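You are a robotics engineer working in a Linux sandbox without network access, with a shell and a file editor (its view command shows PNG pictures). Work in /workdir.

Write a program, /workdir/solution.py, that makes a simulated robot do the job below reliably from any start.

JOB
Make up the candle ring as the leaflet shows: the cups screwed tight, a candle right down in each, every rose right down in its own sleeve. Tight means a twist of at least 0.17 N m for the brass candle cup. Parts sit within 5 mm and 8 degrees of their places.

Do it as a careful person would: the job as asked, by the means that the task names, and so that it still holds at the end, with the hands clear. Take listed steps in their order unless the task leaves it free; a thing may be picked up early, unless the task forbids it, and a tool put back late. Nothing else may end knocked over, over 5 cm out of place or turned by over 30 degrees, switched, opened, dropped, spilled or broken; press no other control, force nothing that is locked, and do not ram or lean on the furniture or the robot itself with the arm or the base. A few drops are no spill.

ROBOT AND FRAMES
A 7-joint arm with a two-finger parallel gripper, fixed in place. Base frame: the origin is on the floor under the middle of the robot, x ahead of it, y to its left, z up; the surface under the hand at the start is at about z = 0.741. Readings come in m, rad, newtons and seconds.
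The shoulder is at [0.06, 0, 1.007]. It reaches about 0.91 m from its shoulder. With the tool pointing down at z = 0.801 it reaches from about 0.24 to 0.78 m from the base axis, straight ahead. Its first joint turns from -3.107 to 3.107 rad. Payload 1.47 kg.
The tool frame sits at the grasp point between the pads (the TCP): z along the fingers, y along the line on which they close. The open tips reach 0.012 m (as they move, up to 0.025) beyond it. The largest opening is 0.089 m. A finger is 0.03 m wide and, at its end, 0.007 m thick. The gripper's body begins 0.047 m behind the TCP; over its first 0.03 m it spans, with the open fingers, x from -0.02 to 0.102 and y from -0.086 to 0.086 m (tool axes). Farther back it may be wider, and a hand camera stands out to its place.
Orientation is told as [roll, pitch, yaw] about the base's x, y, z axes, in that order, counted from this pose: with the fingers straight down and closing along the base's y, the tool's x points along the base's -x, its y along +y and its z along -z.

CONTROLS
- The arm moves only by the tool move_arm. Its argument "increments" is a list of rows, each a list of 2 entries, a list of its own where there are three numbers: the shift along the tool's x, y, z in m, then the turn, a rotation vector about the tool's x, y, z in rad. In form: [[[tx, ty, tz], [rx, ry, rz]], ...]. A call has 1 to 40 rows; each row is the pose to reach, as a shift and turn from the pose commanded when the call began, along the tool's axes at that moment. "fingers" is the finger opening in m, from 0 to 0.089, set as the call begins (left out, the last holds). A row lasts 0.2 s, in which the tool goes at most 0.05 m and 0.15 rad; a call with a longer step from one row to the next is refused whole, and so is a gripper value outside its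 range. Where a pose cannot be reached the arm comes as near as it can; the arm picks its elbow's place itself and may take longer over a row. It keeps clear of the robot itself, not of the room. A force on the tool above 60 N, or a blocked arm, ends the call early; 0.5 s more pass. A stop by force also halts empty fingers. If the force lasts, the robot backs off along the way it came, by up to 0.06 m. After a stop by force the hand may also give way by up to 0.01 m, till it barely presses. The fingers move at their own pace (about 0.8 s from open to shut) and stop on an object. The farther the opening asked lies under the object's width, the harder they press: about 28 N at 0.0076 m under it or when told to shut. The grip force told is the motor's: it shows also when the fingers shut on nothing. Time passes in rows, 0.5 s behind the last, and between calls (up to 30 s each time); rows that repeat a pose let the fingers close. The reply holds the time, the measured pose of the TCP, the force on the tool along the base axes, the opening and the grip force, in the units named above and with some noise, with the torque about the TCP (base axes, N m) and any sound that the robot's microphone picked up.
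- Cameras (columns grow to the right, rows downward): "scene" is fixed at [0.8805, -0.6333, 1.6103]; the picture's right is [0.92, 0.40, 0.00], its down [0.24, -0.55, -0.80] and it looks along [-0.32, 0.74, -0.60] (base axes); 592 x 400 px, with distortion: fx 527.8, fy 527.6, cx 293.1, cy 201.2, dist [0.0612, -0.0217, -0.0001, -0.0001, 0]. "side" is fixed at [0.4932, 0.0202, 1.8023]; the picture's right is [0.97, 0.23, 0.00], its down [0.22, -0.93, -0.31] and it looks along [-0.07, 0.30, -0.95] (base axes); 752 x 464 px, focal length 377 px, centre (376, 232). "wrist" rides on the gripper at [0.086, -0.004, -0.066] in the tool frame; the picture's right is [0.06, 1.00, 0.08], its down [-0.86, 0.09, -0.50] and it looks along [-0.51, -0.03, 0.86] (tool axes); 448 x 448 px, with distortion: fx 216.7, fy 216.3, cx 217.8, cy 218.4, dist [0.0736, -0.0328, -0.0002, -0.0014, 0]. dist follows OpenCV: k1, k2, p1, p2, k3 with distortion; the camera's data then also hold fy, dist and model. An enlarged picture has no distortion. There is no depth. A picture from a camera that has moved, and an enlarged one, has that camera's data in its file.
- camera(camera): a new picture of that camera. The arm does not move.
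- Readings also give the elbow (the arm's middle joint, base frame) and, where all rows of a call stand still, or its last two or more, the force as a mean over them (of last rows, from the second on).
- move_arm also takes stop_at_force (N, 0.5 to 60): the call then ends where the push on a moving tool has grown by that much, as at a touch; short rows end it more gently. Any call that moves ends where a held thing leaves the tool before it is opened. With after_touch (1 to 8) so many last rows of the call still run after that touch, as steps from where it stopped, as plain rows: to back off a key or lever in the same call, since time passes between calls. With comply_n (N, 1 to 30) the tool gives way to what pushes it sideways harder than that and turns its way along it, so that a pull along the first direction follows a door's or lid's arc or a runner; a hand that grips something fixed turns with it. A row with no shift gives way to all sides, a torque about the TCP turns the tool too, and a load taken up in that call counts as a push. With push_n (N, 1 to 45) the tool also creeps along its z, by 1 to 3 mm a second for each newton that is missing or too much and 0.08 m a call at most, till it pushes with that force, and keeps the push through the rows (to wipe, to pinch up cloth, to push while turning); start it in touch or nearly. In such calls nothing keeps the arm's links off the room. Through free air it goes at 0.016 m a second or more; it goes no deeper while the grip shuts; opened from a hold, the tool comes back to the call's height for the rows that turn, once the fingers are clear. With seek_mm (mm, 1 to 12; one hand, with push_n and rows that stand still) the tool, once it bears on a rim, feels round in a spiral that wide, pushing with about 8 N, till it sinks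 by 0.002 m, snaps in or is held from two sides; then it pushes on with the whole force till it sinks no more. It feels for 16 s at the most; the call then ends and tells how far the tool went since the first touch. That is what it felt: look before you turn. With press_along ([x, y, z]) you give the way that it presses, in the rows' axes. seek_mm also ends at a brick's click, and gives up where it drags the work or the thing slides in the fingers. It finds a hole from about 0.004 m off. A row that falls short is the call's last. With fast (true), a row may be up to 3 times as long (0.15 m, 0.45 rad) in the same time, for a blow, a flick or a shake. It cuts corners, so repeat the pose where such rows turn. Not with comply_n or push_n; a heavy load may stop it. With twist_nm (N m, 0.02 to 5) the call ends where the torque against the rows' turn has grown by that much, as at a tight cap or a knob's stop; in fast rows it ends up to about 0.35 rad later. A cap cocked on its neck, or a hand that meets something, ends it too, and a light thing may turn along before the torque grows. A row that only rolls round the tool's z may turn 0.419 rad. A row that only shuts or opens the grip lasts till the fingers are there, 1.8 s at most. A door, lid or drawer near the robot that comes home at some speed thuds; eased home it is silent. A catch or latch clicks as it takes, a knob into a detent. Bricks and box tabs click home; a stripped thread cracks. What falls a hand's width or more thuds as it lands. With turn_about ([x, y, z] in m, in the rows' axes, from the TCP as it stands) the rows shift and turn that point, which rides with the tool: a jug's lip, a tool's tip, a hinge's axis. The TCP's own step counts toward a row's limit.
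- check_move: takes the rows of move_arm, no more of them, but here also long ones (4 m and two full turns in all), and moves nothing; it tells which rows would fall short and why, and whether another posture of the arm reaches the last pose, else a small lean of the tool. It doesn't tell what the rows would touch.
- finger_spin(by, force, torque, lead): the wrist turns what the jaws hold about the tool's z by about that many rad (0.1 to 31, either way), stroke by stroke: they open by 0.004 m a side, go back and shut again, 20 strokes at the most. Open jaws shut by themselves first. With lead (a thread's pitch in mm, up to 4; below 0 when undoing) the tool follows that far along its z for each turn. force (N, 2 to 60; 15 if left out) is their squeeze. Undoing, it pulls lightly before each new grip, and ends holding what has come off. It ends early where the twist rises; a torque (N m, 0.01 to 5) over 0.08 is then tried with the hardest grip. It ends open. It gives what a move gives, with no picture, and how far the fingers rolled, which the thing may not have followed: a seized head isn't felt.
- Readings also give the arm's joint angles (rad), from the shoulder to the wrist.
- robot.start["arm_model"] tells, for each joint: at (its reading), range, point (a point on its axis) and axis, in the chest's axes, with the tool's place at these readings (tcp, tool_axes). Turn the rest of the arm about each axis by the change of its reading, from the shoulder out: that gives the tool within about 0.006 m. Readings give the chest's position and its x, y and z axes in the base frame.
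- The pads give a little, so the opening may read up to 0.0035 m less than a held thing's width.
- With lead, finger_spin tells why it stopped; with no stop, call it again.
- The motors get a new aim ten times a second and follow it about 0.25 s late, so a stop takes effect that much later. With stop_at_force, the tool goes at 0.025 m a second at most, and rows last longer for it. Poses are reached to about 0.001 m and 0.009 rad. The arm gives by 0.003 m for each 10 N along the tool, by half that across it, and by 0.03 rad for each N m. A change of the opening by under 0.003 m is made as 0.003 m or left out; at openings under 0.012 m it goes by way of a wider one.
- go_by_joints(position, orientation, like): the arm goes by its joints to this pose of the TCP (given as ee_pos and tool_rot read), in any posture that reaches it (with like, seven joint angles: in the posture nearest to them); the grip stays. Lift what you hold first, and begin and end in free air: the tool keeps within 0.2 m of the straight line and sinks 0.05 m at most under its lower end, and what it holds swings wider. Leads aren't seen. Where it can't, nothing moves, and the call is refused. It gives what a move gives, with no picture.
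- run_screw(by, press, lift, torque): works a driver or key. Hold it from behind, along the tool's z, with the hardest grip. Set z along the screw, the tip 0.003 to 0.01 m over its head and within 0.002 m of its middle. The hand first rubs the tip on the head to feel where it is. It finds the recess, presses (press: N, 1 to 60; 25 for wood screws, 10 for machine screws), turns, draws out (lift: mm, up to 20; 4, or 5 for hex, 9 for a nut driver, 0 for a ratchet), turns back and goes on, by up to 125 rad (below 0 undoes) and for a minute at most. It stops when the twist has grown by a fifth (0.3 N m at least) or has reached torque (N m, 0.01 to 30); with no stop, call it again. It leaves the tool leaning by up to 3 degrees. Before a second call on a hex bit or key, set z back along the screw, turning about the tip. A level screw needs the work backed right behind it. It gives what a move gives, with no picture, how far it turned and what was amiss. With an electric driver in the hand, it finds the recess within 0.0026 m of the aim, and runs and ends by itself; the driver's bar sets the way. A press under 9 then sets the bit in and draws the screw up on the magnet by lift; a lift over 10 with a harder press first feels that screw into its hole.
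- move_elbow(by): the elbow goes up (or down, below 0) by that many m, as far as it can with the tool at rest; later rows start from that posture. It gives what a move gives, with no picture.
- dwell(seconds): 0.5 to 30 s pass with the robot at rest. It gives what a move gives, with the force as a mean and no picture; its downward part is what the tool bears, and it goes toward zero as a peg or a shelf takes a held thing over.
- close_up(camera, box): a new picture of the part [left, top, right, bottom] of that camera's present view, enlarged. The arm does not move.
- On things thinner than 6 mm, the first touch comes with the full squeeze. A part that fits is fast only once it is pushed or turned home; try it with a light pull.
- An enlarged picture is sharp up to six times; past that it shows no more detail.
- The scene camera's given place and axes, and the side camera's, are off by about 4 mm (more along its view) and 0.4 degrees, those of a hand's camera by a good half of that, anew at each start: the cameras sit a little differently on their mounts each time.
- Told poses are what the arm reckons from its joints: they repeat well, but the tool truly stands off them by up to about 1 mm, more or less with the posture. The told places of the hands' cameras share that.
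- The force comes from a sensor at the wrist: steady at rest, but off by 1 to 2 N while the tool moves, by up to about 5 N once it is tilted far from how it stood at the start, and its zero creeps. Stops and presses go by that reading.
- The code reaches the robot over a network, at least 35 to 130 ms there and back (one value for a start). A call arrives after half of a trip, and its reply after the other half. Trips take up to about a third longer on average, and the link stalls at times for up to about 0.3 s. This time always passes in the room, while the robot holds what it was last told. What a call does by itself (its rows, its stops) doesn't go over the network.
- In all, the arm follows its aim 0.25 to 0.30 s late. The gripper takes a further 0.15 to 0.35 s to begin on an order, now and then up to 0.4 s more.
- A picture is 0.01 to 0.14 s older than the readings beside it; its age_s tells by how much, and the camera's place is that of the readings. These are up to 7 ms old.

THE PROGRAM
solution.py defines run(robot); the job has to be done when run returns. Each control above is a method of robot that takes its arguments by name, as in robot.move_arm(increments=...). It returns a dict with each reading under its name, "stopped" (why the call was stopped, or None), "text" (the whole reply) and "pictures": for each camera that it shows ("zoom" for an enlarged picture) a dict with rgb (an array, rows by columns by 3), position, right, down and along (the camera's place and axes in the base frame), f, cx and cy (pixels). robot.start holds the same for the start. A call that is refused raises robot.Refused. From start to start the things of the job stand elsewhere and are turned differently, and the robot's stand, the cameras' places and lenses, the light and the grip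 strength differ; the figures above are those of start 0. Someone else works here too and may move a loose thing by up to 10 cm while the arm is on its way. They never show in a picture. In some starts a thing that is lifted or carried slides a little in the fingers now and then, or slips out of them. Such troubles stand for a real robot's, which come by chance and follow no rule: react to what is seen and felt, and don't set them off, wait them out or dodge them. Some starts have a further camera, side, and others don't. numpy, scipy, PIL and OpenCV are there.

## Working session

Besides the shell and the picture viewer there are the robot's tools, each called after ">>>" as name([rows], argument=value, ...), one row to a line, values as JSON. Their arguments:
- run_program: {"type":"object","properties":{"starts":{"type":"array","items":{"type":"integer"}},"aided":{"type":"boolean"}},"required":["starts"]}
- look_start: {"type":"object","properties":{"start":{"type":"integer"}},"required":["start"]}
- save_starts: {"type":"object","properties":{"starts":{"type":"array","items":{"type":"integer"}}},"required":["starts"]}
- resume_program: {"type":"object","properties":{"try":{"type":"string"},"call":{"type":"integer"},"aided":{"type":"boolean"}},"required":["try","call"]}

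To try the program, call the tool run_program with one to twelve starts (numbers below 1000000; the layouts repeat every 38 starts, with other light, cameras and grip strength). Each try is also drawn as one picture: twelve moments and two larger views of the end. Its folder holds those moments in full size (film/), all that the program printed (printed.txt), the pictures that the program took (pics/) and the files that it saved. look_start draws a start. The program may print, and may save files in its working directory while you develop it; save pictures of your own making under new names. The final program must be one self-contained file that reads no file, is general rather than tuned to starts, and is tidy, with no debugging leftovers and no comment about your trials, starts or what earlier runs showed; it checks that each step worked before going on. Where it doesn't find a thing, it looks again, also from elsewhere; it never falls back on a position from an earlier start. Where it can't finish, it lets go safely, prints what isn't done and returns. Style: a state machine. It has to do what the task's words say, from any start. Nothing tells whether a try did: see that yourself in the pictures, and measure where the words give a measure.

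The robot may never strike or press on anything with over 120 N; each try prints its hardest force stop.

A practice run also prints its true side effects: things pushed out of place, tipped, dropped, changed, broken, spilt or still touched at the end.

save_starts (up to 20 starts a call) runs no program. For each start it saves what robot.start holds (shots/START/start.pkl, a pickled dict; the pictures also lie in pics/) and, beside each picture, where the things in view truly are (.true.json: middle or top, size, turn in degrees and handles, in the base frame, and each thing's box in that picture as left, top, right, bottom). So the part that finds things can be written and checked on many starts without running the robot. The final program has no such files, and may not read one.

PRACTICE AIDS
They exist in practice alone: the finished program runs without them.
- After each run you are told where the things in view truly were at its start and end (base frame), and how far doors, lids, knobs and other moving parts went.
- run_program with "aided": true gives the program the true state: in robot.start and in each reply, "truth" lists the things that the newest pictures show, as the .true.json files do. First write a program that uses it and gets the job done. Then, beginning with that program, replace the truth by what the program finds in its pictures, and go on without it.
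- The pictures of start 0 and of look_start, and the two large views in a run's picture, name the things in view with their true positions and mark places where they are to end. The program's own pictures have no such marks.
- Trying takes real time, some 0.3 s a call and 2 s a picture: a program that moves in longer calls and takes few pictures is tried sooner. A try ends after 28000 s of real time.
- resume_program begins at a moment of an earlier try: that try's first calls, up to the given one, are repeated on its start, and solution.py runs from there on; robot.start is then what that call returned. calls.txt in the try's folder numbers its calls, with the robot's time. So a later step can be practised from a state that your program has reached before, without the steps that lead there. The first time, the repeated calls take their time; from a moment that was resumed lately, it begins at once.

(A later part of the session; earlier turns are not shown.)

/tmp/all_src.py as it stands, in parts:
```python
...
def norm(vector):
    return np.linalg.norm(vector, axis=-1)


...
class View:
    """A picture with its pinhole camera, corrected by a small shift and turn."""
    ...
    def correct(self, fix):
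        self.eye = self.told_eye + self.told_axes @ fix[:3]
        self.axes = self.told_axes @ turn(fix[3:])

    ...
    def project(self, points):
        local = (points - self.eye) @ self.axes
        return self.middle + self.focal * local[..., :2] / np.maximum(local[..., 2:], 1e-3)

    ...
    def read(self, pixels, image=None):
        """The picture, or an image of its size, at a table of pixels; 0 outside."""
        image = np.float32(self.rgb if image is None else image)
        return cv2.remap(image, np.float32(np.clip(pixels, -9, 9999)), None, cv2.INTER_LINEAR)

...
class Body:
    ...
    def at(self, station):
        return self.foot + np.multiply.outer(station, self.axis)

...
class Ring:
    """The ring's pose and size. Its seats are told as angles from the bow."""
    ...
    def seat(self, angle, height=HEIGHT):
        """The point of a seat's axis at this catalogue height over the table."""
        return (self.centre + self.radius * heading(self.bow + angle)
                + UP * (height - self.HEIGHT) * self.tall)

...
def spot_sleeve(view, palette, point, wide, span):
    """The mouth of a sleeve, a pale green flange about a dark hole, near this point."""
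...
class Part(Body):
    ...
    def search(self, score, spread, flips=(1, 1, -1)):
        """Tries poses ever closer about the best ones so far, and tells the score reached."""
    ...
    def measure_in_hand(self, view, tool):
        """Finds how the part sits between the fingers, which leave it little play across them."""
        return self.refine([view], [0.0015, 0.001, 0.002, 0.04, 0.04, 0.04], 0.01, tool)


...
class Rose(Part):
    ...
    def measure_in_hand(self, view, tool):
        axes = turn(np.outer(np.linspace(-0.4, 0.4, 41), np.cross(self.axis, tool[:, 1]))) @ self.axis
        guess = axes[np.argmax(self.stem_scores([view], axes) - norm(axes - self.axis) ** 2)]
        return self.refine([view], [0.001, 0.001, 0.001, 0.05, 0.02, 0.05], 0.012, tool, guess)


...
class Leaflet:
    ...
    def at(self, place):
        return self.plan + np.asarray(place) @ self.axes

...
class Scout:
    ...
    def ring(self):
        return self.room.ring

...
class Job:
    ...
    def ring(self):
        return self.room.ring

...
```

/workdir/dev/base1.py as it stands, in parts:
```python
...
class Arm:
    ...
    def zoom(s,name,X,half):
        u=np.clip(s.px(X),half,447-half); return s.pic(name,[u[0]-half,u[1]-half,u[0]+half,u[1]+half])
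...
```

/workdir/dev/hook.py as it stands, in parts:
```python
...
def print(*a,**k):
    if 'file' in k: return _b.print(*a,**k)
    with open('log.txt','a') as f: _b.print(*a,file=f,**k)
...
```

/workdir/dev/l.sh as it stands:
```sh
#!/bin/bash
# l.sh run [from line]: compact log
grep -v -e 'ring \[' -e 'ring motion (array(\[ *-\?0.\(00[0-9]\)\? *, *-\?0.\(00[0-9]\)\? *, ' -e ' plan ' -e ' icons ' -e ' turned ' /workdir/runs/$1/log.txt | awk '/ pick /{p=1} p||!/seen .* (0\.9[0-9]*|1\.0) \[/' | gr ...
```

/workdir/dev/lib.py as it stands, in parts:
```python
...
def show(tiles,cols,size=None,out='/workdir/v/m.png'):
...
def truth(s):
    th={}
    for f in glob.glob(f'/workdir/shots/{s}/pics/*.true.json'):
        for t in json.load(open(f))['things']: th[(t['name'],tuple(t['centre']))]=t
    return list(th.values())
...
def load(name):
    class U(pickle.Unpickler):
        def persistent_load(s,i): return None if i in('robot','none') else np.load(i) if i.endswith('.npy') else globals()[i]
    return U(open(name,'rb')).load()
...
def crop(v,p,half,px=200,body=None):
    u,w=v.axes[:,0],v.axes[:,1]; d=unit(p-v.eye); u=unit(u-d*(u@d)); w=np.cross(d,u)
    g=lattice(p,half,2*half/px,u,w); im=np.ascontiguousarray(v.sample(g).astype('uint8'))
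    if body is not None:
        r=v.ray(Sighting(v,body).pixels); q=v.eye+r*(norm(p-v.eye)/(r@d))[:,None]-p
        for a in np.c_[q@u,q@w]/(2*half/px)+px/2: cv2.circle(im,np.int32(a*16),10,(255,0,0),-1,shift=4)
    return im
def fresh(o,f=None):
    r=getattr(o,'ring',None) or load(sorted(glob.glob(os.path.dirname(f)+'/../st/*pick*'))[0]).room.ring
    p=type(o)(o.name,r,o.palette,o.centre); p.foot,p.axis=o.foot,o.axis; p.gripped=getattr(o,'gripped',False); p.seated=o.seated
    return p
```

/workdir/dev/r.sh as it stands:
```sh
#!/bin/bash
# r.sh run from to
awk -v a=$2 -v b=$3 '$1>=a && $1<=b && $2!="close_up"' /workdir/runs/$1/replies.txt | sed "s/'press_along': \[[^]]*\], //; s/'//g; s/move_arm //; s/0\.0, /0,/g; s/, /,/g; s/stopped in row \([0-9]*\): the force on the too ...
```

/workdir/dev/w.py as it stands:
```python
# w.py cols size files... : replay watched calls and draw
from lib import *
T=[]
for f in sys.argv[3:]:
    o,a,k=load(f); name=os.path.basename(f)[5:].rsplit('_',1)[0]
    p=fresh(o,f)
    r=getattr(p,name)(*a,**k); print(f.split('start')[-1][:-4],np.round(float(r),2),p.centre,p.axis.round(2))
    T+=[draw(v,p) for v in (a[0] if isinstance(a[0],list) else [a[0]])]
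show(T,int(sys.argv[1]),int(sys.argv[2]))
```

```bash
cd /workdir && dev/l.sh 025_start4 | sed -n 1,200p | grep -v -e '^ seen' | cut -c1-110; grep -e twists runs/025_start[456]/log.txt | cut -c1-200
```

```text
[25 survey 27s] None
 steps ('cup', 'pink rose', 'yellow rose', 'purple rose', 'candle') ['purple rose', 'yellow rose', 'pink rose'
[164 pick 269s] cup at 60 slant 0 cost 1.44
pick: fingers did not shut on the cup
[176 survey 285s] cup at 60
[228 pick 356s] cup at 60 slant 0 cost 0.32
 dip sunk 7.8 -> 7.8 of 7.7 off [-0.7 -0. ]
 twists 86 83 idle 0.0
[288 pick 496s] cup at 180 slant 0 cost 0.48
 dip sunk 8.0 -> 8.0 of 7.7 off [0.3 0.2]
 twists 65 62 idle 0.0025
[356 pick 639s] cup at 300 slant 0 cost 0.52
 dip sunk 7.5 -> 7.5 of 7.7 off [ 0.2 -0.5]
 twists 61 58 idle 0.0
[423 pick 794s] pink rose at 140 slant 30 cost 0.93
 dip sunk 0.4 -> 0.4 of 28.0 off [1.2 0. ]
 dip sunk 29.5 -> 29.6 of 28.0 off [-0.6 0.1]
[457 pick 842s] pink rose at 220 slant 105 cost 5.81
 NOT SHOWN 463 pink rose
pick: pink rose is no longer where it was
[463 survey 848s] pink rose at 220
[524 pick 940s] pink rose at 220 slant 40 cost 4.58
 dip sunk -2.4 -> -2.4 of 28.0 off [-0.3 -0.3]
 dip sunk 26.3 -> 26.4 of 28.0 off [0.8 3.5]
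[566 pick 1001s] yellow rose at 100 slant 40 cost 2.94
 dip sunk 19.5 -> 19.9 of 28.0 off [-0.6 2.4]
 pressed 10 26.2
 NOT SHOWN 598 yellow rose
let_go: yellow rose did not stay in its seat
[602 survey 1058s] yellow rose at 100
[656 pick 1120s] yellow rose at 100 slant 55 cost 3.74
 hold 1.0 [-1.2 2.3 0.1] [-0.82 -0.04 -0.58] 0.04
 dip sunk 21.1 -> 23.2 of 28.0 off [0. 0.]
 pressed 10 27.9
[691 pick 1165s] yellow rose at 260 slant 90 cost 1.07
[700 lay_down 1176s] yellow rose at 260
[705 survey 1184s] yellow rose at 260
[758 pick 1246s] yellow rose at 260 slant 40 cost 2.53
 dip sunk 27.9 -> 28.0 of 28.0 off [-0.3 -0.1]
[784 pick 1284s] purple rose at 20 slant 40 cost 2.56
 dip sunk 20.7 -> 24.8 of 28.0 off [-0.6 -0.1]
 pressed 10 29.1
[818 pick 1324s] purple rose at 340 slant 55 cost 3.59
 dip sunk 28.7 -> 28.7 of 28.0 off [ 0.1 -0.5]
[848 pick 1364s] candle at 60 slant 0 cost 0.81
 hold 0.96 [-2.6 1.1 1.3] [ 0.02 -0.02 -1. ] 0.0192
 dip sunk 25.5 -> 25.6 of 26.2 off [-0.6 -0.3]
[880 pick 1405s] candle at 180 slant 0 cost 0.61
 hold 1.0 [-0.4 0.7 -2.5] [ 0.02 -0.01 -1. ] 0.0195
 dip sunk 20.4 -> 20.5 of 26.2 off [ 0.6 -0.1]
 pressed 10 20.3
 pressed 20 20.8
press_home: candle went 21 mm down, not 26 mm
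 dip sunk 24.1 -> 24.1 of 26.2 off [ 0.7 -0.1]
[927 pick 1465s] candle at 300 slant 0 cost 0.52
 hold 1.0 [ 1.1 -0.2 -1.8] [-0. -0. -1.] 0.0192
 dip sunk 22.2 -> 22.2 of 26.2 off [0.8 0.2]
 pressed 10 22.2
 pressed 20 22.3
[961 review 1506s] None
[970 finish 1514s] None
The candle ring is made up.
runs/025_start4/log.txt:   twists 14 4 17 18 18 17 19 19 86 83 idle 0.0
runs/025_start4/log.txt:   twists 14 15 16 17 17 18 18 65 62 idle 0.0025
runs/025_start4/log.txt:   twists 13 13 14 15 17 18 17 18 18 21 61 58 idle 0.0
runs/025_start5/log.txt:   twists 12 14 14 12 14 48 48 idle 0.005
runs/025_start5/log.txt:   twists 12 12 14 14 14 16 16 56 52 idle 0.005
runs/025_start5/log.txt:   twists 14 12 12 31 28 37 37 idle 0.01
runs/025_start6/log.txt:   twists 9 10 13 14 15 16 18 19 20 20 19 35 31 idle -0.0025
runs/025_start6/log.txt:   twists 14 15 16 18 18 20 20 20 20 50 48 idle -0.015
runs/025_start6/log.txt:   twists 14 16 17 19 20 22 23 24 22 23 38 37 idle -0.01
```

```bash
cd /workdir && dev/r.sh 025_start4 270 287 210; ls runs/025_start4/st | sed -n 1,40p | tr '\n' ' '
```

```text
270 {push_n: 3,twist_nm: 0.1,rows: (38,[[0,0,0.0],[0,0,5.0]])} 430.8 [0.3657,-0.1124,0.8562] [-0.005,0.002,0.244] [-3.4,-4.0,1.0] [-0.05,0.04,0.03] 0.0283 28.1
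271 {fingers: 0.0478,rows: (1,[[0,0,0],[0,0,0]])} 432.7 [0.3657,-0.1125,0.8562] [-0.005,0.0,0.244] [0.2,0.2,-0.2] [-0.03,0.04,0.0] 0.0476 0.0
272 {rows: (1,[[0,-0,-0.0014],[-0.005,0,0.0]])} 433.5 [0.3671,-0.111,0.857] [0.008,0.0,0.244] [0.4,-0.3,-0.2] [0.03,0.08,0.01] 0.0476 0.0
273 {rows: (15,[[0,0,0.0],[0,0,-5.0]])} 437.2 [0.3671,-0.111,0.8572] [0.003,0.002,-1.033] [0.3,-0.6,-0.3] [0.09,0.06,0.0] 0.0476 0.1
274 {fingers: 0,rows: (1,[[0,0,0],[0,0,0]])} 438.6 [0.3659,-0.1117,0.8574] [0.0,0.004,-1.035] [-2.8,-2.1,0.8] [0.04,0.13,-0.01] 0.0276 27.7
275 {push_n: 3,twist_nm: 0.1,rows: (38,[[0,0,0.0],[0,0,5.0]])} 445.3 [0.3661,-0.1133,0.8567] [-0.003,0.0,1.426] [-0.4,-0.2,-0.2] [-0.01,0.02,-0.13] 0.0276 27.2 stopped in row 29: the torque grew by the amount a
276 {rows: (3,[[0,0,0.0],[0,0,0.03]])} 446.6 [0.3661,-0.1133,0.8567] [-0.004,0.0,1.408] [0.0,-0.3,0.1] [0.03,0.06,0.14] 0.0276 27.6
277 {rows: (3,[[0,0,0.0],[0,0,0.03]])} 447.9 [0.3661,-0.1133,0.8567] [-0.003,0.0,1.375] [-0.1,-0.2,-0.2] [0.05,0.02,0.04] 0.0276 27.4
278 {rows: (3,[[0,0,0.0],[0,0,0.03]])} 449.1 [0.3661,-0.1133,0.8567] [-0.003,0.0,1.353] [0.0,-0.5,-0.4] [0.05,0.06,0.17] 0.0276 27.8
279 {rows: (3,[[0,0,0.0],[0,0,0.03]])} 450.3 [0.366,-0.1133,0.8567] [-0.003,0.0,1.321] [-0.2,-0.6,0.0] [0.06,0.02,0.18] 0.0276 27.8
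280 {rows: (3,[[0,0,0.0],[0,0,0.03]])} 451.6 [0.366,-0.1133,0.8567] [-0.003,0.0,1.293] [0.2,-0.4,0.0] [0.04,0.07,0.18] 0.0276 27.7
281 {rows: (3,[[0,0,0.0],[0,0,0.03]])} 452.8 [0.366,-0.1133,0.8567] [-0.004,0.0,1.262] [0.1,-0.4,0.0] [0.04,0.07,0.17] 0.0276 28.1
282 {rows: (3,[[0,0,0.0],[0,0,0.03]])} 454.1 [0.3659,-0.1133,0.8567] [-0.004,0.0,1.234] [-0.4,-0.3,0.4] [0.02,-0.02,0.19] 0.0276 28.1
283 {rows: (3,[[0,0,0.0],[0,0,0.03]])} 455.3 [0.3659,-0.1133,0.8567] [-0.003,0.0,1.202] [-0.2,0.0,-0.2] [0.0,0.02,0.19] 0.0276 27.5
284 {rows: (3,[[0,0,0.0],[0,0,0.03]])} 456.7 [0.3659,-0.1132,0.8567] [-0.003,0.0,1.192] [-0.1,-0.7,-0.2] [-0.02,0.06,0.86] 0.0276 28.0
285 {rows: (3,[[0,0,0.0],[0,0,0.0]])} 457.9 [0.3659,-0.1132,0.8567] [-0.003,0.0,1.192] [-0.1,-0.6,-0.3] [0.02,0.06,0.83] 0.0276 28.3
286 {fingers: 0.0478,rows: (1,[[0,0,0],[0,0,0]])} 459.2 [0.3659,-0.1132,0.8567] [-0.004,0.0,1.164] [-0.1,-0.2,0.0] [0.02,0.0,0.01] 0.0481 0.1
287 {rows: (7,[[-0,-0.0002,-0.06],[0,0,0.0]])} 461.2 [0.366,-0.1133,0.9164] [-0.006,0.0,1.164] [0.0,0.2,-0.1] [-0.04,0.01,0.0] 0.0481 0.1
0001_find_ring.pkl 0025_survey.pkl 0068_read_leaflet.pkl 0079_find_parts.pkl 0164_choose.pkl 0164_pick.pkl 0173_recover.pkl 0176_survey.pkl 0222_find_parts.pkl 0228_choose.pkl 0228_pick.pkl 0234_carry.pkl 0235_line_up.pkl 0242_insert.pkl 0246_let_go.pkl 0246_press_home.pkl 0249_choose.pkl 0249_reach_cup.pkl 0256_screw.pkl 0275_tighten.pkl 0288_choose.pkl 0288_pick.pkl 0295_carry.pkl 0297_line_up.pkl 0304_insert.pkl 0311_let_go.pkl 0311_press_home.pkl 0314_choose.pkl 0314_reach_cup.pkl 0325_screw.pkl 0344_tighten.pkl 0356_choose.pkl 0356_pick.pkl 0364_carry.pkl 0367_line_up.pkl 0374_insert.pkl 0379_let_go.pkl 0379_press_home.pkl 0382_choose.pkl 0382_reach_cup.pkl 
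```

```bash
cd /workdir && grep -e cup runs/025_start4/truth.txt | head -5 | cut -c1-80; dev/r.sh 025_start4 168 176 190; grep pink runs/025_start4/truth.txt | cut -c1-70; grep yellow runs/025_start4/truth.txt | head -14| cut -c1-70; dev/r.sh 025_start4 586 602 200; cd dev; python w.py 5 300 ../runs/025_start4/w/0149_measure_pink* ../runs/025_start4/w/0463_shows* ../runs/025_start4/w/0598_shows* ../runs/025_start4/w/0100_measure_c* ../runs/025_start4/w/05[6-9]*measure_in*
```

```text
1 brass candle cup [ 0.328 -0.198  0.76 ] [0.044, 0.044, 0.044] None
1 brass candle cup [ 0.399 -0.332  0.76 ] [0.044, 0.044, 0.044] None
1 brass candle cup [ 0.228 -0.365  0.76 ] [0.044, 0.044, 0.044] None
182 brass candle cup [ 0.305 -0.321  0.76 ] [0.044, 0.044, 0.044] None
236 brass candle cup [ 0.366 -0.111  0.887] [0.044, 0.044, 0.044] None
168 go_by_joints {} 264.4 [0.5714,-0.0782,0.9523] [-0.054,-0.094,-1.644] [0.1,-0.3,-0.1] [0.06,0.03,0.0] 0.0476 0.0
169 go_by_joints {} 266.1 [0.3997,-0.332,0.9485] [-0.002,-0.002,-2.091] [0.3,-0.2,-0.2] [0.03,0.05,0.0] 0.0476 0.0
170 go_by_joints {} 268.1 [0.4,-0.3329,0.8494] [-0.002,-0.002,-2.091] [0.3,-0.4,-0.4] [0.05,0.05,0.0] 0.0476 0.1
172 {stop_at_force: 4.0,rows: (13,[[0.0003,-0,0.0608],[-0.0008,0.0008,0.003]])} 271.4 [0.4002,-0.3328,0.7881] [-0.002,-0.002,-2.1] [-0.1,-0.3,0.0] [0.02,-0.03,0.0] 0.0476 0.0
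173 {fingers: 0,rows: (1,[[0,0,0],[0,0,0]])} 273.1 [0.3999,-0.3326,0.7879] [-0.002,-0.002,-2.1] [0.4,-0.1,-0.3] [0.01,0.06,0.0] 0.0 21.9
174 {fingers: 0.0478,rows: (1,[[0,0,0],[0,0,0]])} 274.5 [0.3999,-0.3326,0.7879] [-0.002,-0.002,-2.1] [0.2,-0.1,-0.2] [0.02,0.04,0.0] 0.0476 0.1
175 {stop_at_force: 8,rows: (4,[[-0.0001,-0.0001,-0.03],[0,0,0.0]])} 276.4 [0.3997,-0.3325,0.8184] [-0.003,-0.002,-2.1] [-0.2,0.0,-0.3] [0.0,-0.02,0.0] 0.0476 0.1
176 {stop_at_force: 8,rows: (4,[[-0.0001,-0.0001,-0.03],[0,0,0.0]])} 278.2 [0.3996,-0.3324,0.8482] [-0.002,-0.002,-2.1] [0.1,0.4,0.1] [-0.06,0.04,0.0] 0.0476 0.0
1 pink rose pick [0.313 0.278 0.758] [0.04, 0.04, 0.078] None
1 pink rose pick [0.478 0.356 0.777] [0.04, 0.04, 0.078] None
435 pink rose pick [ 0.501 -0.12   0.896] [0.04, 0.04, 0.078] None
438 pink rose pick [ 0.49  -0.076  0.918] [0.04, 0.04, 0.078] None
440 pink rose pick [ 0.502 -0.12   0.907] [0.04, 0.04, 0.078] None
442 pink rose pick [ 0.501 -0.12   0.879] [0.04, 0.04, 0.078] None
457 pink rose pick [ 0.499 -0.12   0.834] [0.04, 0.04, 0.078] None
539 pink rose pick [0.532 0.007 0.892] [0.04, 0.04, 0.078] None
542 pink rose pick [0.489 0.02  0.916] [0.04, 0.04, 0.078] None
544 pink rose pick [0.534 0.008 0.905] [0.04, 0.04, 0.078] None
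546 pink rose pick [0.532 0.007 0.875] [0.04, 0.04, 0.078] None
566 pink rose pick [0.533 0.01  0.834] [0.04, 0.04, 0.078] None
1 yellow rose pick [0.286 0.318 0.757] [0.04, 0.04, 0.078] None
1 yellow rose pick [0.253 0.156 0.758] [0.04, 0.04, 0.078] None
539 yellow rose pick [0.288 0.319 0.751] [0.04, 0.04, 0.078] None
582 yellow rose pick [ 0.432 -0.136  0.891] [0.04, 0.04, 0.078] None
585 yellow rose pick [ 0.389 -0.123  0.913] [0.04, 0.04, 0.078] None
587 yellow rose pick [ 0.433 -0.136  0.904] [0.04, 0.04, 0.078] None
589 yellow rose pick [ 0.431 -0.135  0.874] [0.04, 0.04, 0.078] None
598 yellow rose pick [ 0.375 -0.238  0.752] [0.04, 0.04, 0.078] None
669 yellow rose pick [ 0.432 -0.14   0.894] [0.04, 0.04, 0.078] None
671 yellow rose pick [ 0.432 -0.14   0.906] [0.04, 0.04, 0.078] None
674 yellow rose pick [ 0.476 -0.127  0.914] [0.04, 0.04, 0.078] None
678 yellow rose pick [ 0.432 -0.143  0.877] [0.04, 0.04, 0.078] None
691 yellow rose pick [ 0.431 -0.142  0.834] [0.04, 0.04, 0.078] None
711 yellow rose pick [ 0.355 -0.382  0.758] [0.04, 0.04, 0.078] None
586 {rows: (4,[[0.0064,-0.045,0.0072],[0,0,0.0]])} 948.9 [0.4291,-0.1519,0.938] [-0.007,-0.693,1.311] [-0.4,-0.9,0.1] [0.09,-0.03,-0.03] 0.0387 27.8
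588 {stop_at_force: 6,rows: (7,[[0.0192,0.0012,0.024],[0.0034,0.0016,-0.0029]])} 951.9 [0.4274,-0.1512,0.9079] [-0.016,-0.691,1.316] [-0.8,-0.7,0.1] [0.06,-0.07,-0.07] 0.0387 27.7
590 {stop_at_force: 6,rows: (2,[[0.0062,-0.0007,0.0074],[0.0005,0.0091,-0.0006]])} 953.2 [0.4282,-0.1517,0.8982] [-0.012,-0.682,1.313] [-0.8,-0.4,0.0] [0.04,-0.08,-0.07] 0.0387 28.3
591 {stop_at_force: 3,rows: (28,[[0.0258,0.0004,0.0317],[0,0,0.0]])} 957.1 [0.4286,-0.1509,0.8769] [-0.012,-0.682,1.313] [-0.6,-0.5,0.1] [0.09,-0.02,-0.02] 0.0387 28.0 TOUCH
592 {push_n: 4,rows: (6,[[0,0,0],[0,0,0]])} 958.9 [0.4288,-0.1502,0.8739] [-0.014,-0.688,1.314] [0.3,1.5,1.8] [0.24,-0.11,-0.05] 0.0387 28.1
593 {stop_at_force: 3,rows: (12,[[0.0106,0.0002,0.0129],[0,0,0.0]])} 960.0 [0.4278,-0.1498,0.8727] [-0.012,-0.686,1.314] [-0.4,1.5,-0.2] [0.19,-0.11,-0.07] 0.0387 28.1 TOUCH
594 {push_n: 4,rows: (6,[[0,0,0],[0,0,0]])} 961.9 [0.428,-0.1499,0.8722] [-0.009,-0.691,1.314] [-1.9,2.5,4.0] [0.32,-0.08,-0.05] 0.0387 27.5
595 {push_n: 10,comply_n: 2,rows: (6,[[0,0,0],[0,0,0]])} 963.7 [0.4286,-0.1483,0.866] [-0.012,-0.688,1.316] [-0.7,1.8,3.6] [0.2,-0.06,-0.03] 0.0387 27.5
596 {fingers: 0.0593,rows: (1,[[0,0,0],[0,0,0]])} 965.4 [0.4285,-0.1483,0.8658] [-0.012,-0.69,1.316] [-0.4,-0.7,0.1] [0.07,-0.02,-0.02] 0.0595 0.0 heard: thud
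597 {rows: (6,[[-0.0382,-0.0006,-0.0463],[0,0,0.0]])} 967.2 [0.4282,-0.1481,0.925] [-0.01,-0.679,1.313] [-0.5,-0.7,0.3] [0.05,-0.03,-0.03] 0.0595 0.0
599 {stop_at_force: 8,rows: (4,[[-0.0188,-0.0003,-0.0233],[0,0,0.0]])} 969.6 [0.4277,-0.1482,0.9544] [-0.01,-0.681,1.313] [-0.3,-0.6,0.1] [0.07,-0.01,-0.03] 0.0595 0.0
600 {stop_at_force: 8,rows: (4,[[-0.0189,-0.0002,-0.0233],[0,0,0.0]])} 971.5 [0.4279,-0.1482,0.9845] [-0.01,-0.679,1.313] [-0.7,-0.7,0.2] [0.07,-0.04,-0.06] 0.0595 0.1
601 {stop_at_force: 8,rows: (3,[[-0.0188,-0.0002,-0.0233],[0,0,0.0]])} 973.3 [0.4279,-0.1482,1.0147] [-0.01,-0.679,1.313] [-0.8,-0.9,0.5] [0.06,-0.05,-0.07] 0.0595 0.0
602 {stop_at_force: 8,rows: (4,[[-0.0188,-0.0002,-0.0233],[0,0,0.0]])} 975.1 [0.4278,-0.1487,1.0449] [-0.01,-0.679,1.314] [-0.3,-0.9,0.0] [0.1,-0.02,-0.02] 0.0595 0.1
4/w/0149_measure_pinkrose 0.63 [0.4777 0.3539 0.7985] [-0.   -0.12  0.99]
4/w/0463_shows_in_pinkrose 0.0 [0.3019 0.2988 0.7574] [-0.47  0.88  0.03]
4/w/0598_shows_in_yellowrose 0.0 [ 0.4321 -0.1394  0.8564] [0. 0. 1.]
4/w/0100_measure_candle 0.56 [ 0.4891 -0.2248  0.8325] [-0.   -0.01  1.  ]
4/w/0582_measure_in_hand_yellowrose 0.82 [ 0.4315 -0.1402  0.917 ] [ 0.01 -0.01  1.  ]
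4/w/0589_measure_in_hand_yellowrose 0.86 [ 0.4314 -0.1387  0.9001] [-0.   -0.01  1.  ]
```

View /workdir/v/m.png

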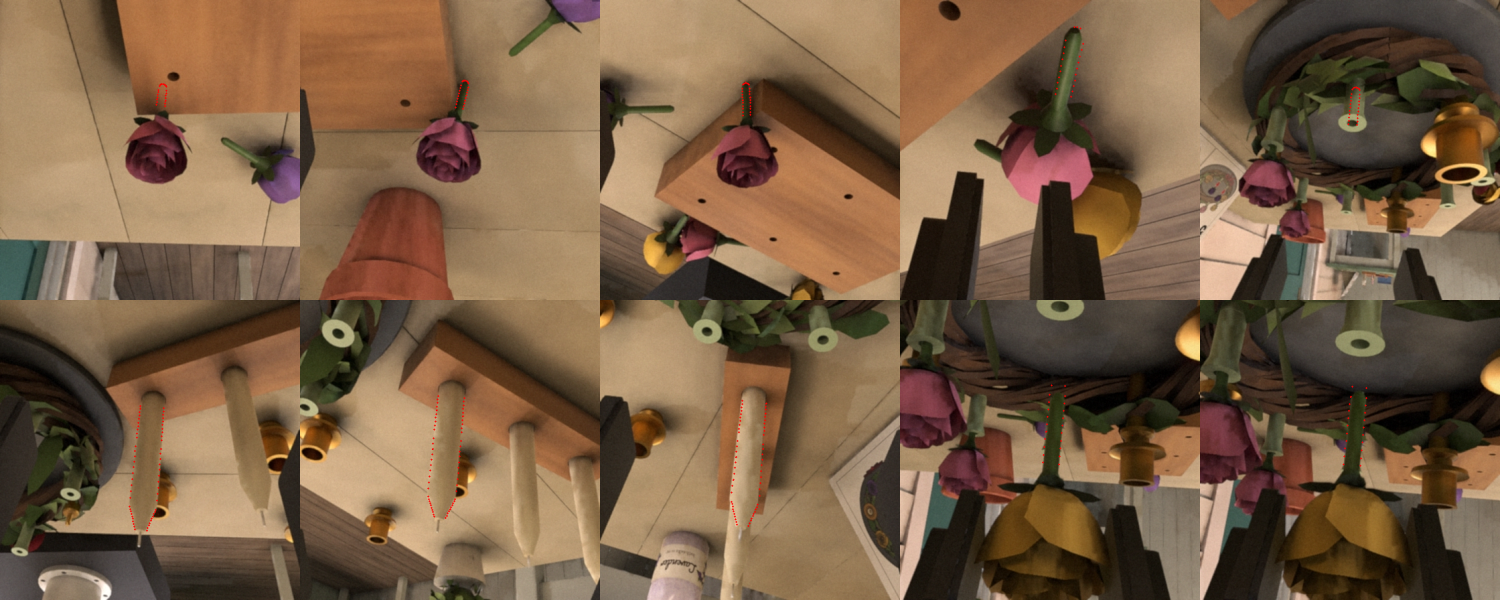

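```bash
cd /workdir && sed -n 135,220p src/40_ring.py; cat > /tmp/b.py <<'E'
exec(open('/workdir/dev/lib.py').read())
import re
for r in sorted(glob.glob('/workdir/runs/025_start*'))+sys.argv[1:]:
    j=load(sorted(glob.glob(r+'/st/*choose*'))[0]); k=load(sorted(glob.glob(r+'/st/*'))[-1]); T={}
    for l in open(r+'/truth.txt'):
        m=re.match(r'(\d+) (.*?) \[(.*?)\] \[(.*?)\]',l)
        if m and int(m[1])<160: T.setdefault(m[2],[]).append((np.array(m[3].split(),float),np.array(m[4].split(','),float)))
    print(r[-10:],'fix',(j.arm.fix*1000).round(1),'wide %.3f tall %.3f table %.4f -> %.4f'%(j.ring.wide,j.ring.tall,j.ring.table,k.ring.table))
    if not T: continue
    c,s=T['vine candle ring'][0]; print('   true table %.4f'%(c[2]-s[2]/2),'ring err',((j.ring.centre-c)[:2]*1000).round(1),'sizes',s,T['cream taper candle'][0][1],T['pink rose pick'][0][1],T['brass candle cup'][0][1])
    A=np.array([c for n,v in T.items() for c,s in v])
    print('   ',' '.join('%s %s'%(p.name[:3],((m:=p.at(p.cylinders[-1,1]/2))-A[norm(A-m).argmin()]).__mul__(1000).round().astype(int)) for p in j.room.parts))
E
python /tmp/b.py
```

```text
    grid = lattice(centre, 1.7 * radius, step)
    rgb = cv2.GaussianBlur(view.sample(grid), (0, 0), 1.0)
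    red, _ = palette.tints(rgb)
    pale = rgb[..., 1] * ramp(-red, 0.04, 0.12)
    score = np.zeros(pale.shape, np.float32)
    for reach in (6.0, 7.0, 8.2):
        shifts = np.round(reach * heading(round_about(12))[:, :2]).astype(int)
        rim = np.sort([np.roll(pale, shift, (0, 1)) for shift in shifts], 0)[1]
        score = np.maximum(score, rim - band_mean(rgb[..., 1], 0, 2))
    spots = np.array([grid[cell][:2] @ [1, 1j] for cell in peaks(score, 12, 12, 12)])
    pattern = np.exp(1j * Ring.SLEEVES)
    best, most = None, 3
    for (a, b), (i, j) in itertools.product(itertools.permutations(spots, 2), ((0, 2), (1, 3), (0, 3))):
        size = (b - a) / (pattern[j] - pattern[i])
        middle = a - size * pattern[i]
        misses = np.abs(middle + size * pattern[:, None] - spots).min(1) / abs(size)
        count = np.sum(1 - misses[misses < 0.05])
        if count > most and 0.75 < abs(size) / radius < 1.3 and abs(middle - centre[:2] @ [1, 1j]) < radius / 2:
            best, most = Ring([middle.real, middle.imag, centre[2]], abs(size), np.angle(size)), count
    if best is None:
        return None
    scarlet = palette.scarlet(rgb)
    sides = best.bow + round_about(3)
    ribbon = [scarlet[norm(grid - best.centre - 1.15 * best.radius * heading(side)) < 0.4 * best.radius].sum()
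              for side in sides]
    best.bow = sides[np.argmax(ribbon)]
    return best if max(ribbon) > 40 + 2 * np.median(ribbon) else None


def spot_sleeve(view, palette, point, wide, span):
    """The mouth of a sleeve, a pale green flange about a dark hole, near this point."""
    step = max(0.00015, span / 40)
    hole, flange = 0.0031 * wide / step, 0.0085 * wide / step
    grid = lattice(point, span + 0.011 * wide, step)
    rgb = view.sample(grid)
    light = np.log(rgb[..., 1] + 10)
    score = (band_mean(light, hole, 1.7 * hole) - band_mean(light, 0, hole)).clip(max=0.3)
    score += band_mean(rgb[..., 1], hole, flange) / 60
    spot = grid[np.unravel_index(np.argmax(score * (norm(grid - point) < span)), score.shape)]
    mouth = lambda shift: Body(spot + [*shift, 0], UP, [], np.outer([hole, flange], [0, step]))
    shift, share = fit_edges([view], mouth, np.full(2, 0.002), 0.001)
    spot = spot + [*shift, 0]
    rings = spot + np.multiply.outer([0.0012, 0.0054], wide * heading(round_about(16)))
    inner, outer = view.sample(rings)
    pale = np.percentile(outer[:, 1], 10) > max(1.2 * inner[:, 1].mean(), 0.7 * outer[:, 1].max())
    greenish = palette.tints(outer.mean(0))[0] < -0.05
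    return spot if share > 0.5 and pale and greenish and view.shows(rings).all() else None


def calibrate(views, palette, ring):
    """Fits the ring and the hand camera's mount to the sleeves in the views."""
    fix = np.zeros(6)
    for span in (0.012, 0.003):
        sightings = []
        for view, angle in itertools.product(views, Ring.SLEEVES):
            spot = spot_sleeve(view, palette, ring.seat(angle), ring.wide, span)
            if spot is not None:
                sightings.append((view, angle, view.project(spot)))
        if len(sightings) < 20:
            raise Trouble("too few of the ring's sleeves were seen")

        def residuals(numbers):
            ring.centre, (ring.radius, ring.bow) = numbers[6:9].copy(), numbers[9:]
            for view in views:
                view.correct(numbers[:6])
            misses = np.ravel([(view.project(ring.seat(angle)) - pixel) / view.focal / 0.001
                               for view, angle, pixel in sightings])
            return np.concatenate([np.arcsinh(misses), numbers[:3] / 0.003, numbers[3:6] / 0.005])

        numbers = least_squares(residuals, np.concatenate([fix, ring.centre, [ring.radius, ring.bow]])).x
        fix, misses = numbers[:6], residuals(numbers)
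    if np.median(np.abs(misses)) > 1.6:
        raise Trouble("the pictures of the ring do not agree")
    return fix


def measure_height(views, ring):
    """Finds how tall the kit is from the drop between the sleeves and the plate's rim."""
    sizes, scores = np.arange(0.72, 1.4, 0.01), []
    for ring.tall in sizes:
        rims = [Sighting(view, ring.plate()) for view in views]
        slopes = [edge_slopes(rim.view, rim.image, rim.pixels[None], rim.normals, 1.5) for rim in rims]
        scores.append(np.tanh(np.hstack(slopes)).mean())
    ring.tall = sizes[ndimage.gaussian_filter1d(scores, 1.0).argmax()]
025_start0 fix [ 1.7 -1.5  0.3  5.3  3.4 -0.1] wide 0.986 tall 1.000 table 0.7408 -> 0.7422
   true table 0.7410 ring err [-0.6 -2.5] sizes [0.259 0.262 0.072] [0.019 0.019 0.117] [0.037 0.037 0.065] [0.041 0.041 0.037]
    can [ 0 -1  2] can [ 0 -1  1] can [ 0 -1  2] cup [-1  0  1] cup [-1  0  1] cup [-1 -1  1] yel [ 0 -1  1] yel [ 0 -1  1] pin [ 0 -1  1] pin [ 0 -1  1] pur [0 0 0] pur [-1 -1  0]
025_start2 fix [ 0.9  1.2  0.6 -2.5  2.1  5.5] wide 1.051 tall 0.950 table 0.7308 -> 0.7310
   true table 0.7305 ring err [0.5 0.4] sizes [0.277 0.28  0.069] [0.02  0.02  0.112] [0.04  0.04  0.062] [0.044 0.044 0.035]
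    can [0 0 1] can [0 0 1] can [-1  1  0] cup [-1  0  1] cup [0 0 1] cup [0 0 1] yel [0 0 0] yel [ 0  0 -1] pin [0 0 0] pin [0 0 0] pur [-1  0  1] pur [-1  0  0]
025_start3 fix [ 1.9 -0.5  1.2  0.8  1.1 -5. ] wide 1.007 tall 0.990 table 0.7123 -> 0.7122
   true table 0.7125 ring err [-1.7  1. ] sizes [0.265 0.268 0.071] [0.02  0.02  0.115] [0.038 0.038 0.064] [0.042 0.042 0.036]
    can [-1  0  1] can [0 0 0] can [1 0 0] cup [0 0 0] cup [0 0 0] cup [0 0 0] yel [0 0 0] yel [0 0 0] pin [0 1 0] pin [0 1 1] pur [-1  1  1] pur [0 1 1]
025_start4 fix [-0.6 -2.7 -1.1 -1.6 -4.   3.8] wide 1.055 tall 1.190 table 0.7381 -> 0.7361
   true table 0.7380 ring err [ 1.9 -0.2] sizes [0.28  0.283 0.086] [0.021 0.021 0.14 ] [0.04  0.04  0.078] [0.044 0.044 0.044]
    can [ 0 -2  0] can [0 0 0] can [1 1 0] cup [ 1 -1 -1] yel [2 3 1] cup [ 0  0 -1] cup [ 0 -1 -1] yel [-1 -1 -1] pin [ 0  0 -1] pin [ 0  1 -2] pur [ 1  0 -1] pur [-1  2 -1]
025_start5 fix [ 1.6 -0.7 -0.4  2.2  0.2 -0.7] wide 0.956 tall 0.880 table 0.6748 -> 0.6747
   true table 0.6755 ring err [0.2 1.5] sizes [0.251 0.254 0.063] [0.018 0.018 0.103] [0.036 0.036 0.057] [0.04  0.04  0.033]
    can [-1  0  1] can [-1  0  1] can [-1  0  2] cup [-1  0  1] cup [0 1 1] cup [0 0 1] yel [0 1 0] yel [-1  0  0] pin [0 0 0] pin [-1  0  0] pur [-1  1  1] pur [-1  0  0]
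025_start6 fix [ 0.2 -0.4  1.9  0.5 -0.   4. ] wide 1.092 tall 1.040 table 0.7957 -> 0.7965
   true table 0.7955 ring err [-0.1  0.6] sizes [0.287 0.29  0.075] [0.021 0.021 0.121] [0.041 0.041 0.067] [0.045 0.045 0.038]
    can [ 0 -1  2] can [-1  0  2] can [-1  0  2] cup [-1  0  0] cup [0 0 1] cup [0 0 1] yel [ 0 -1  1] yel [0 0 1] pin [ 0 -1  2] pin [-1 -1  1] pur [-1 -1  1] pur [ 0 -1  2]
```

```bash
cd /workdir && cat > /tmp/c.py <<'E'
exec(open('/workdir/dev/lib.py').read())
for r in sorted(glob.glob('/workdir/runs/025_start*')):
    f=sorted(glob.glob(r+'/st/*survey*'))[0]; j=load(f); n=int(os.path.basename(f)[:4]); ring=j.ring
    V=[]
    for g in sorted(glob.glob(r+'/pics/*zoom.png')):
        k=int(os.path.basename(g).split('_')[0])
        if k<=n+1:
            d=json.load(open(g[:-4]+'.json')); d['rgb']=np.array(Image.open(g).convert('RGB')); V.append(View(d,j.arm.fix))
    V=[v for v in V if norm(v.eye-ring.centre)<0.33 and v.focal>600]
    S=[(i,a,v.project(s)) for i,v in enumerate(V) for a in Ring.SLEEVES if (s:=spot_sleeve(v,j.scout.palette,ring.seat(a),ring.wide,0.003)) is not None]
    F=[v.focal for v in V]
    def res(x,sf):
        ring.centre,(ring.radius,ring.bow)=x[6:9].copy(),x[9:11]
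        for v,f in zip(V,F): v.correct(x[:6]); v.focal=f*(1+x[11])
        m=np.ravel([(V[i].project(ring.seat(a))-p)/V[i].focal/0.001 for i,a,p in S])
        return np.r_[np.arcsinh(m),x[:3]/.003,x[3:6]/.005,x[11]/sf]
    x0=np.r_[j.arm.fix,ring.centre,ring.radius,ring.bow,0]
    for sf in (1e-5,0.02):
        o=least_squares(res,x0,args=(sf,)); m=np.sinh(o.fun[:-7]).reshape(-1,2)
        print(r[-6:],len(V),len(S),'rms %.2f'%m.std(),(o.x[:6]*1000).round(1),o.x[8].round(4),'f %.4f'%o.x[11])
    I=np.array([s[0] for s in S]); print('    per view',[tuple(m[I==i].mean(0).round(1)) for i in set(I)],'within %.2f'%np.std([m[k]-m[I==I[k]].mean(0) for k in range(len(m))]))
E
python /tmp/c.py; grep "ring \[" runs/025_start4/log.txt | cut -c1-90 | sed 's/  */ /g'
```

```text
start0 0 0 rms nan [ 0. -0.  0.  0.  0. -0.] 0.8128 f 0.0000
start0 0 0 rms nan [ 0. -0.  0.  0.  0. -0.] 0.8128 f 0.0000
    per view [] within nan
start2 0 0 rms nan [-0. -0. -0.  0. -0. -0.] 0.7992 f 0.0000
start2 0 0 rms nan [-0. -0. -0.  0. -0. -0.] 0.7992 f 0.0000
    per view [] within nan
start3 0 0 rms nan [-0.  0. -0. -0. -0.  0.] 0.7835 f 0.0000
start3 0 0 rms nan [-0.  0. -0. -0. -0.  0.] 0.7835 f 0.0000
    per view [] within nan
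start4 0 0 rms nan [-0. -0. -0. -0. -0.  0.] 0.8238 f 0.0000
start4 0 0 rms nan [-0. -0. -0. -0. -0.  0.] 0.8238 f 0.0000
    per view [] within nan
start5 0 0 rms nan [-0.  0.  0. -0. -0.  0.] 0.7381 f 0.0000
start5 0 0 rms nan [-0.  0.  0. -0. -0.  0.] 0.7381 f 0.0000
    per view [] within nan
start6 0 0 rms nan [ 0. -0.  0.  0. -0.  0.] 0.8706 f 0.0000
start6 0 0 rms nan [ 0. -0.  0.  0. -0.  0.] 0.8706 f 0.0000
    per view [] within nan
 ring [ 20 100 340 60 100 60] [ 0.4 -1. -0.7] -0.01 res 0.6
 ring [100 60] [ 1.9 -0. 0. ] -0.95 res 0.2
 ring [100 60 300] [-0.8 0.9 0. ] 0.56 res 0.8
 ring [100 60 300] [-0.3 0.7 -0. ] 0.49 res 0.6
 ring [140 180 140 180] [0.8 1.9 0.1] -0.09 res 0.5
 ring [140 220 180] [0.3 0.9 0.2] 0.14 res 1.3
 ring [140 220 180] [ 0.1 -0.1 0.2] -0.01 res 1.3
 ring [140 260 180 300] [ 0.5 0.4 -0.1] -0.22 res 0.5
 ring [260 340 300 260 340 300] [-2. 0.9 -0.8] 0.07 res 1.1
 ring [260 340 300] [-0.6 0.6 0.3] 0.27 res 1.3
 ring [260 300] [-1.3 -0.3 0.3] -0.68 res 1.4
 ring [260 300] [-0. 1. -0.2] 0.56 res 0.6
 ring [ 20 100 140 180 20 140 180] [-0.3 -0.6 0.1] -0.32 res 1.0
 ring [ 20 180] [ 1.2 -0.5 -0.1] 0.11 res 0.2
 ring [100 220 260 180 100 220 260 180] [-0.9 -0.2 -0. ] 0.1 res 1.1
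 ring [100 260] [-0.5 -1. 0. ] -0.03 res 0.1
 ring [ 20 100 260 340 60 20 100 340 60] [ 0.4 1.1 -0.7] 0.23 res 0.9
 ring [ 20 340 60] [ 0.1 -2.2 0. ] -0.14 res 0.7
 ring [100 100 60] [ 1.6 -3.6 0.6] -0.55 res 0.8
 ring [260 180 300 260 300] [-1.2 3.3 -0.5] 0.24 res 1.5
 ring [ 20 340 60 20 340 60] [-2.6 -0.7 0.6] 0.39 res 0.6
 ring [340 60] [ 0.7 0.2 -0.3] 0.05 res 0.3
 ring [340 340 300] [0.6 0.2 0.9] 0.19 res 0.7
 ring [60 60] [-0.2 -0.2 -1.6] 0.01 res 0.4
 ring [180 180] [ 0.9 -0.3 -2.7] -0.03 res 0.4
 ring [180 180] [ 0.8 -0.1 4. ] 0.04 res 2.1
 ring [300 300] [-0.4 1.2 -1.8] 0.03 res 1.2
numpy/_core/_methods.py:222: RuntimeWarning: Degrees of freedom <= 0 for slice
  ret = _var(a, axis=axis, dtype=dtype, out=out, ddof=ddof,
numpy/_core/_methods.py:180: RuntimeWarning: invalid value encountered in divide
  arrmean = um.true_divide(arrmean, div, out=arrmean,
numpy/_core/_methods.py:214: RuntimeWarning: invalid value encountered in scalar divide
  ret = ret.dtype.type(ret / rcount)
```

```bash
cd /workdir && ls runs/025_start4/pics | head -30 | tr '\n' ' '; ls runs/025_start4/pics | wc -l; dev/r.sh 025_start4 1 25 140 | head -20; grep close_up runs/025_start4/replies.txt | head -16
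```

```text
000_scene.json 000_scene.png 000_side.json 000_side.png 000_wrist.json 000_wrist.png 001_zoom.json 001_zoom.png 003_zoom.json 003_zoom.png 006_zoom.json 006_zoom.png 008_zoom.json 008_zoom.png 009_zoom.json 009_zoom.png 012_zoom.json 012_zoom.png 013_zoom.json 013_zoom.png 015_zoom.json 015_zoom.png 017_zoom.json 017_zoom.png 020_zoom.json 020_zoom.png 022_zoom.json 022_zoom.png 025_zoom.json 025_zoom.png 554
2 go_by_joints {} 3.6 [0.4608,0.1672,1.1671] [0.002,0.525,-2.742] [-0.4,-0.2,0.7] [0.01,0.01,0.0] 0.0889 0.1
4 go_by_joints {} 6.1 [0.4924,-0.0444,1.1666] [0.004,0.523,3.045] [0.4,0.6,0.4] [-0.08,0.07,-0.05] 0.0889 0.1
6 go_by_joints {} 9.6 [0.4514,-0.069,1.1021] [-0.001,0.259,1.735] [0.4,0.6,0.0] [-0.08,0.07,-0.01] 0.0889 0.0
9 go_by_joints {} 14.0 [0.4605,-0.0135,1.1023] [-0.004,0.26,-1.95] [0.2,-0.8,0.3] [0.1,0.03,0.02] 0.0889 0.1
12 go_by_joints {} 16.4 [0.4351,-0.0305,1.0333] [-0.003,0.0,-0.793] [0.3,-0.3,0.3] [0.03,0.03,-0.01] 0.0889 0.1
14 go_by_joints {} 18.8 [0.4468,0.0199,1.0345] [0.002,-0.351,-1.67] [0.5,0.2,0.2] [-0.02,0.05,-0.02] 0.0889 0.1
16 go_by_joints {} 20.8 [0.4078,-0.1075,1.0039] [-0.005,0.7,-2.02] [-0.2,-0.4,0.5] [-0.01,0.01,-0.01] 0.0889 0.1
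18 go_by_joints {} 24.0 [0.4465,-0.0392,1.0337] [0.004,0.003,3.046] [0.3,-0.3,0.1] [0.06,0.01,0.0] 0.0889 0.1
20 go_by_joints {} 27.2 [0.4183,0.0367,1.0034] [-0.002,0.7,1.819] [0.8,1.5,0.5] [-0.13,0.09,-0.11] 0.0889 0.1
22 go_by_joints {} 29.3 [0.432,-0.0933,1.0346] [-0.005,-0.351,1.473] [0.3,-0.5,0.4] [0.05,0.04,0.02] 0.0889 0.1
24 go_by_joints {} 31.6 [0.432,-0.0396,1.0339] [0.0,-0.003,0.604] [0.3,-0.4,0.2] [0.06,0.03,0.0] 0.0889 0.1
1 close_up {'box': [0, 0, 448, 448]} 
3 close_up {'box': [0, 0, 448, 448]} 
5 close_up {'box': [0, 0, 448, 448]} 
7 close_up {'box': [0, 0, 448, 448]} 
8 close_up {'box': [155, 141, 315, 300]} 
10 close_up {'box': [0, 0, 448, 448]} 
11 close_up {'box': [153, 140, 313, 299]} 
13 close_up {'box': [146, 102, 325, 281]} 
15 close_up {'box': [143, 81, 330, 268]} 
17 close_up {'box': [147, 137, 318, 309]} 
19 close_up {'box': [146, 102, 324, 281]} 
21 close_up {'box': [146, 138, 318, 310]} 
23 close_up {'box': [144, 81, 331, 268]} 
25 close_up {'box': [146, 102, 325, 281]} 
28 close_up {'box': [0, 0, 448, 448]} 
30 close_up {'box': [0, 0, 448, 448]} 
```

```bash
cd /workdir && sed -i 's/v.focal>600/v.focal>380/' /tmp/c.py && python /tmp/c.py
```

```text
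start0 7 42 rms 0.73 [ 2.  -1.4  0.3  6.   2.3  1.4] 0.813 f -0.0000
start0 7 42 rms 0.73 [ 2.  -1.4  1.   5.9  2.3  1.4] 0.8131 f -0.0025
    per view [(-1.2, -0.2), (0.2, -0.4), (-0.4, -0.1), (0.8, 0.1), (-1.2, 0.3), (1.2, -0.1), (0.3, 0.2)] within 0.38
start2 6 36 rms 0.50 [ 0.8  1.3  0.7 -2.   2.5  4.5] 0.7993 f 0.0000
start2 6 36 rms 0.49 [ 0.8  1.3 -0.2 -2.   2.4  4.4] 0.7992 f 0.0039
    per view [(-0.2, -0.4), (0.5, 0.2), (0.1, 0.2), (0.4, 0.1), (-1.2, 0.0), (-0.0, -0.1)] within 0.26
start3 5 30 rms 0.43 [ 1.8 -0.6  1.4  0.7  1.2 -4.8] 0.7837 f 0.0000
start3 5 30 rms 0.42 [ 1.8 -0.5  0.8  1.   1.1 -4.8] 0.7837 f 0.0026
    per view [(0.1, 0.5), (0.2, -0.1), (-0.3, 0.2), (-0.6, -0.2), (0.8, -0.3)] within 0.17
start4 5 30 rms 1.41 [-0.3 -2.4 -1.2 -0.6 -4.7  5.3] 0.824 f 0.0000
start4 5 30 rms 1.41 [-0.3 -2.4 -1.3 -0.5 -4.7  5.3] 0.824 f 0.0005
    per view [(-0.3, -0.6), (-0.0, -0.1), (0.4, -0.2), (3.8, 0.9), (-1.4, 0.2)] within 0.47
start5 7 42 rms 0.43 [ 1.8 -0.8  0.5  2.2 -0.3  0.3] 0.7383 f 0.0000
start5 7 42 rms 0.42 [ 1.8 -0.8 -0.2  2.2 -0.2  0.2] 0.7382 f 0.0030
    per view [(-0.1, -0.2), (-0.0, -0.5), (0.2, 0.3), (0.4, 0.6), (-0.0, 0.1), (-0.9, -0.2), (0.3, -0.1)] within 0.20
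start6 8 47 rms 0.49 [ 0.2 -0.4  2.3  0.9  0.3  3.7] 0.8707 f -0.0000
start6 8 47 rms 0.49 [ 0.2 -0.3  2.5  0.9  0.3  3.7] 0.8707 f -0.0008
    per view [(-0.1, 0.2), (0.4, -0.0), (-0.3, 0.5), (-0.0, -0.9), (-0.1, -0.3), (0.7, 0.4), (-0.2, -0.0), (-0.2, 0.0)] within 0.33
```

```bash
cd /workdir && cat > dev/dips.py <<'E'
import sys,re
for r in sys.argv[1:]:
    D={}; 
    for l in open(r+'/log.txt'):
        m=re.match(r'\[\d+ pick .*?\] the (?:\w+ )?(cup|rose|candle)',l)
        if m: k=m[1]; z=0
        m=re.search(r'ring \[.*?\] \[(.*?)\]',l)
        if m: z=float(m[1].split()[2])
        m=re.search(r'dip sunk (\S+) -> (\S+) of (\S+)',l)
        if m: D.setdefault(k,[]).append('%.1f(%.1f)'%(float(m[2])-float(m[3]),z))
    print(r[-7:],' | '.join(k+' '+' '.join(v) for k,v in D.items()))
E
python dev/dips.py runs/025_start*; cat > /tmp/d.py <<'E'
exec(open('/workdir/dev/lib.py').read())
for r in sorted(glob.glob('/workdir/runs/025_start[03456]')):
    out=[]
    for f in sorted(glob.glob(r+'/w/*measure_in_hand_candle*')):
        o,a,k=load(f); p=fresh(o,f); s=p.measure_in_hand(*a); out.append('%s:%.1f'%(os.path.basename(f)[1:4],(p.foot-o.foot)[2]*1000))
    print(r[-6:],*out)
E
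python /tmp/d.py
```

```text
_start0 cup -1.0(0.9) -0.8(-0.1) -1.1(-0.1) | rose -26.0(0.9) -1.6(0.9) 0.6(-0.9) 0.4(0.8) 0.3(0.3) 0.1(-0.6) 0.6(-0.7) | candle -3.7(0.1) -2.0(0.5) -1.6(0.8)
_start2 cup -0.1(0.6) 0.2(0.1) 0.1(-0.2) | rose 1.2(-0.2) 2.3(0.6) 0.5(-0.4) 0.4(-0.3) 1.5(0.5)
_start3 cup 0.7(0.2) 1.4(0.6) 1.2(-0.4) | rose -0.5(-1.1) -0.9(0.5) 0.0(-0.3) -22.6(0.7) 1.4(0.7) 0.1(-0.7) 0.5(0.4) | candle -2.0(0.6) -1.2(-0.1) -2.9(-0.4)
_start4 cup 0.1(-0.7) 0.3(0.1) -0.2(-0.8) | rose -27.6(0.1) 1.6(0.1) -30.4(-0.0) -1.6(-0.0) -8.1(-0.7) -4.8(0.6) 0.0(-0.5) -3.2(0.6) 0.7(0.9) | candle -0.6(-1.6) -5.7(-2.7) -2.1(4.0) -4.0(-1.8)
_start5 cup -0.3(0.5) -0.3(0.3) 0.0(0.1) | rose 0.2(-0.8) 0.6(0.1) -0.1(-0.2) 0.8(0.4) 1.1(0.6) 0.0(-0.1) | candle -2.2(-0.6) -3.3(-0.3) -1.2(0.5)
_start6 cup -1.0(0.3) 0.6(1.3) -0.4(-0.1) | rose 0.4(-0.5) 1.7(0.9) 0.1(-0.2) 1.2(-0.7) 1.5(0.4) 0.6(0.9) | candle -16.9(1.0) 5.1(1.0) -1.2(-1.8) -2.6(-0.9) -2.2(0.9)
start0 758:1.7 765:0.6 783:-0.9 785:-0.4 792:1.7 812:0.7 819:0.2
start3 616:1.4 623:1.3 642:0.9 649:0.2 669:1.9 676:0.7
start4 861:-1.3 863:-0.1 870:0.7 891:2.5 893:0.8 900:0.1 913:0.3 920:0.2 943:1.8 945:0.6 952:-0.2
start5 511:0.1 518:0.2 537:1.6 539:0.3 546:-0.2 571:1.2 578:-0.2
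start6 604:-2.2 606:-1.5 613:-3.8 615:2.8 617:0.2 630:1.3 637:2.4 639:0.7 660:1.6 667:-0.4 688:2.1 690:0.2 697:0.3
```

```bash
cd /workdir && cat > /tmp/d.py <<'E'
exec(open('/workdir/dev/lib.py').read())
F=[f'/workdir/runs/025_start{s}/w/0{n}_measure_in_hand_candle.pkl' for s,n in ((0,758),(0,812),(3,616),(3,642),(3,669),(4,891),(4,943),(5,537),(5,571),(6,660),(6,688))]
T=[]
for sc,rim in ((1,0),(1.012,0),(1.024,0),(1,0.001),(1.012,0.001)):
    out=[];S=[]
    for f in F:
        o,a,k=load(f); p=fresh(o,f); p.rims[:,1]*=sc; p.cones[...,1]*=sc; p.rims[:,0]+=rim; p.cylinders[0,0]+=rim; s=p.measure_in_hand(*a); out.append((p.foot-o.foot)@a[1]*1000); S.append(s)
        if sc==1 and rim==0: T.append(crop(a[0],p.at(0.005),0.018,300,p))
    print(sc,rim,np.mean(out,0).round(2),np.std(out,0).round(2),np.mean(S).round(3))
show(T[:10],5)
E
python /tmp/d.py
```

```text
1 0 [-0.08  0.18 -1.58] [0.76 0.6  0.5 ] 0.997
1.012 0 [-0.91  0.18 -0.28] [0.8  0.6  0.52] 1.0
1.024 0 [-1.76  0.19  1.06] [0.83 0.6  0.68] 1.0
1 0.001 [ 0.03  0.18 -0.91] [0.76 0.61 0.5 ] 0.998
1.012 0.001 [-0.83  0.19  0.44] [0.77 0.6  0.55] 0.995
```

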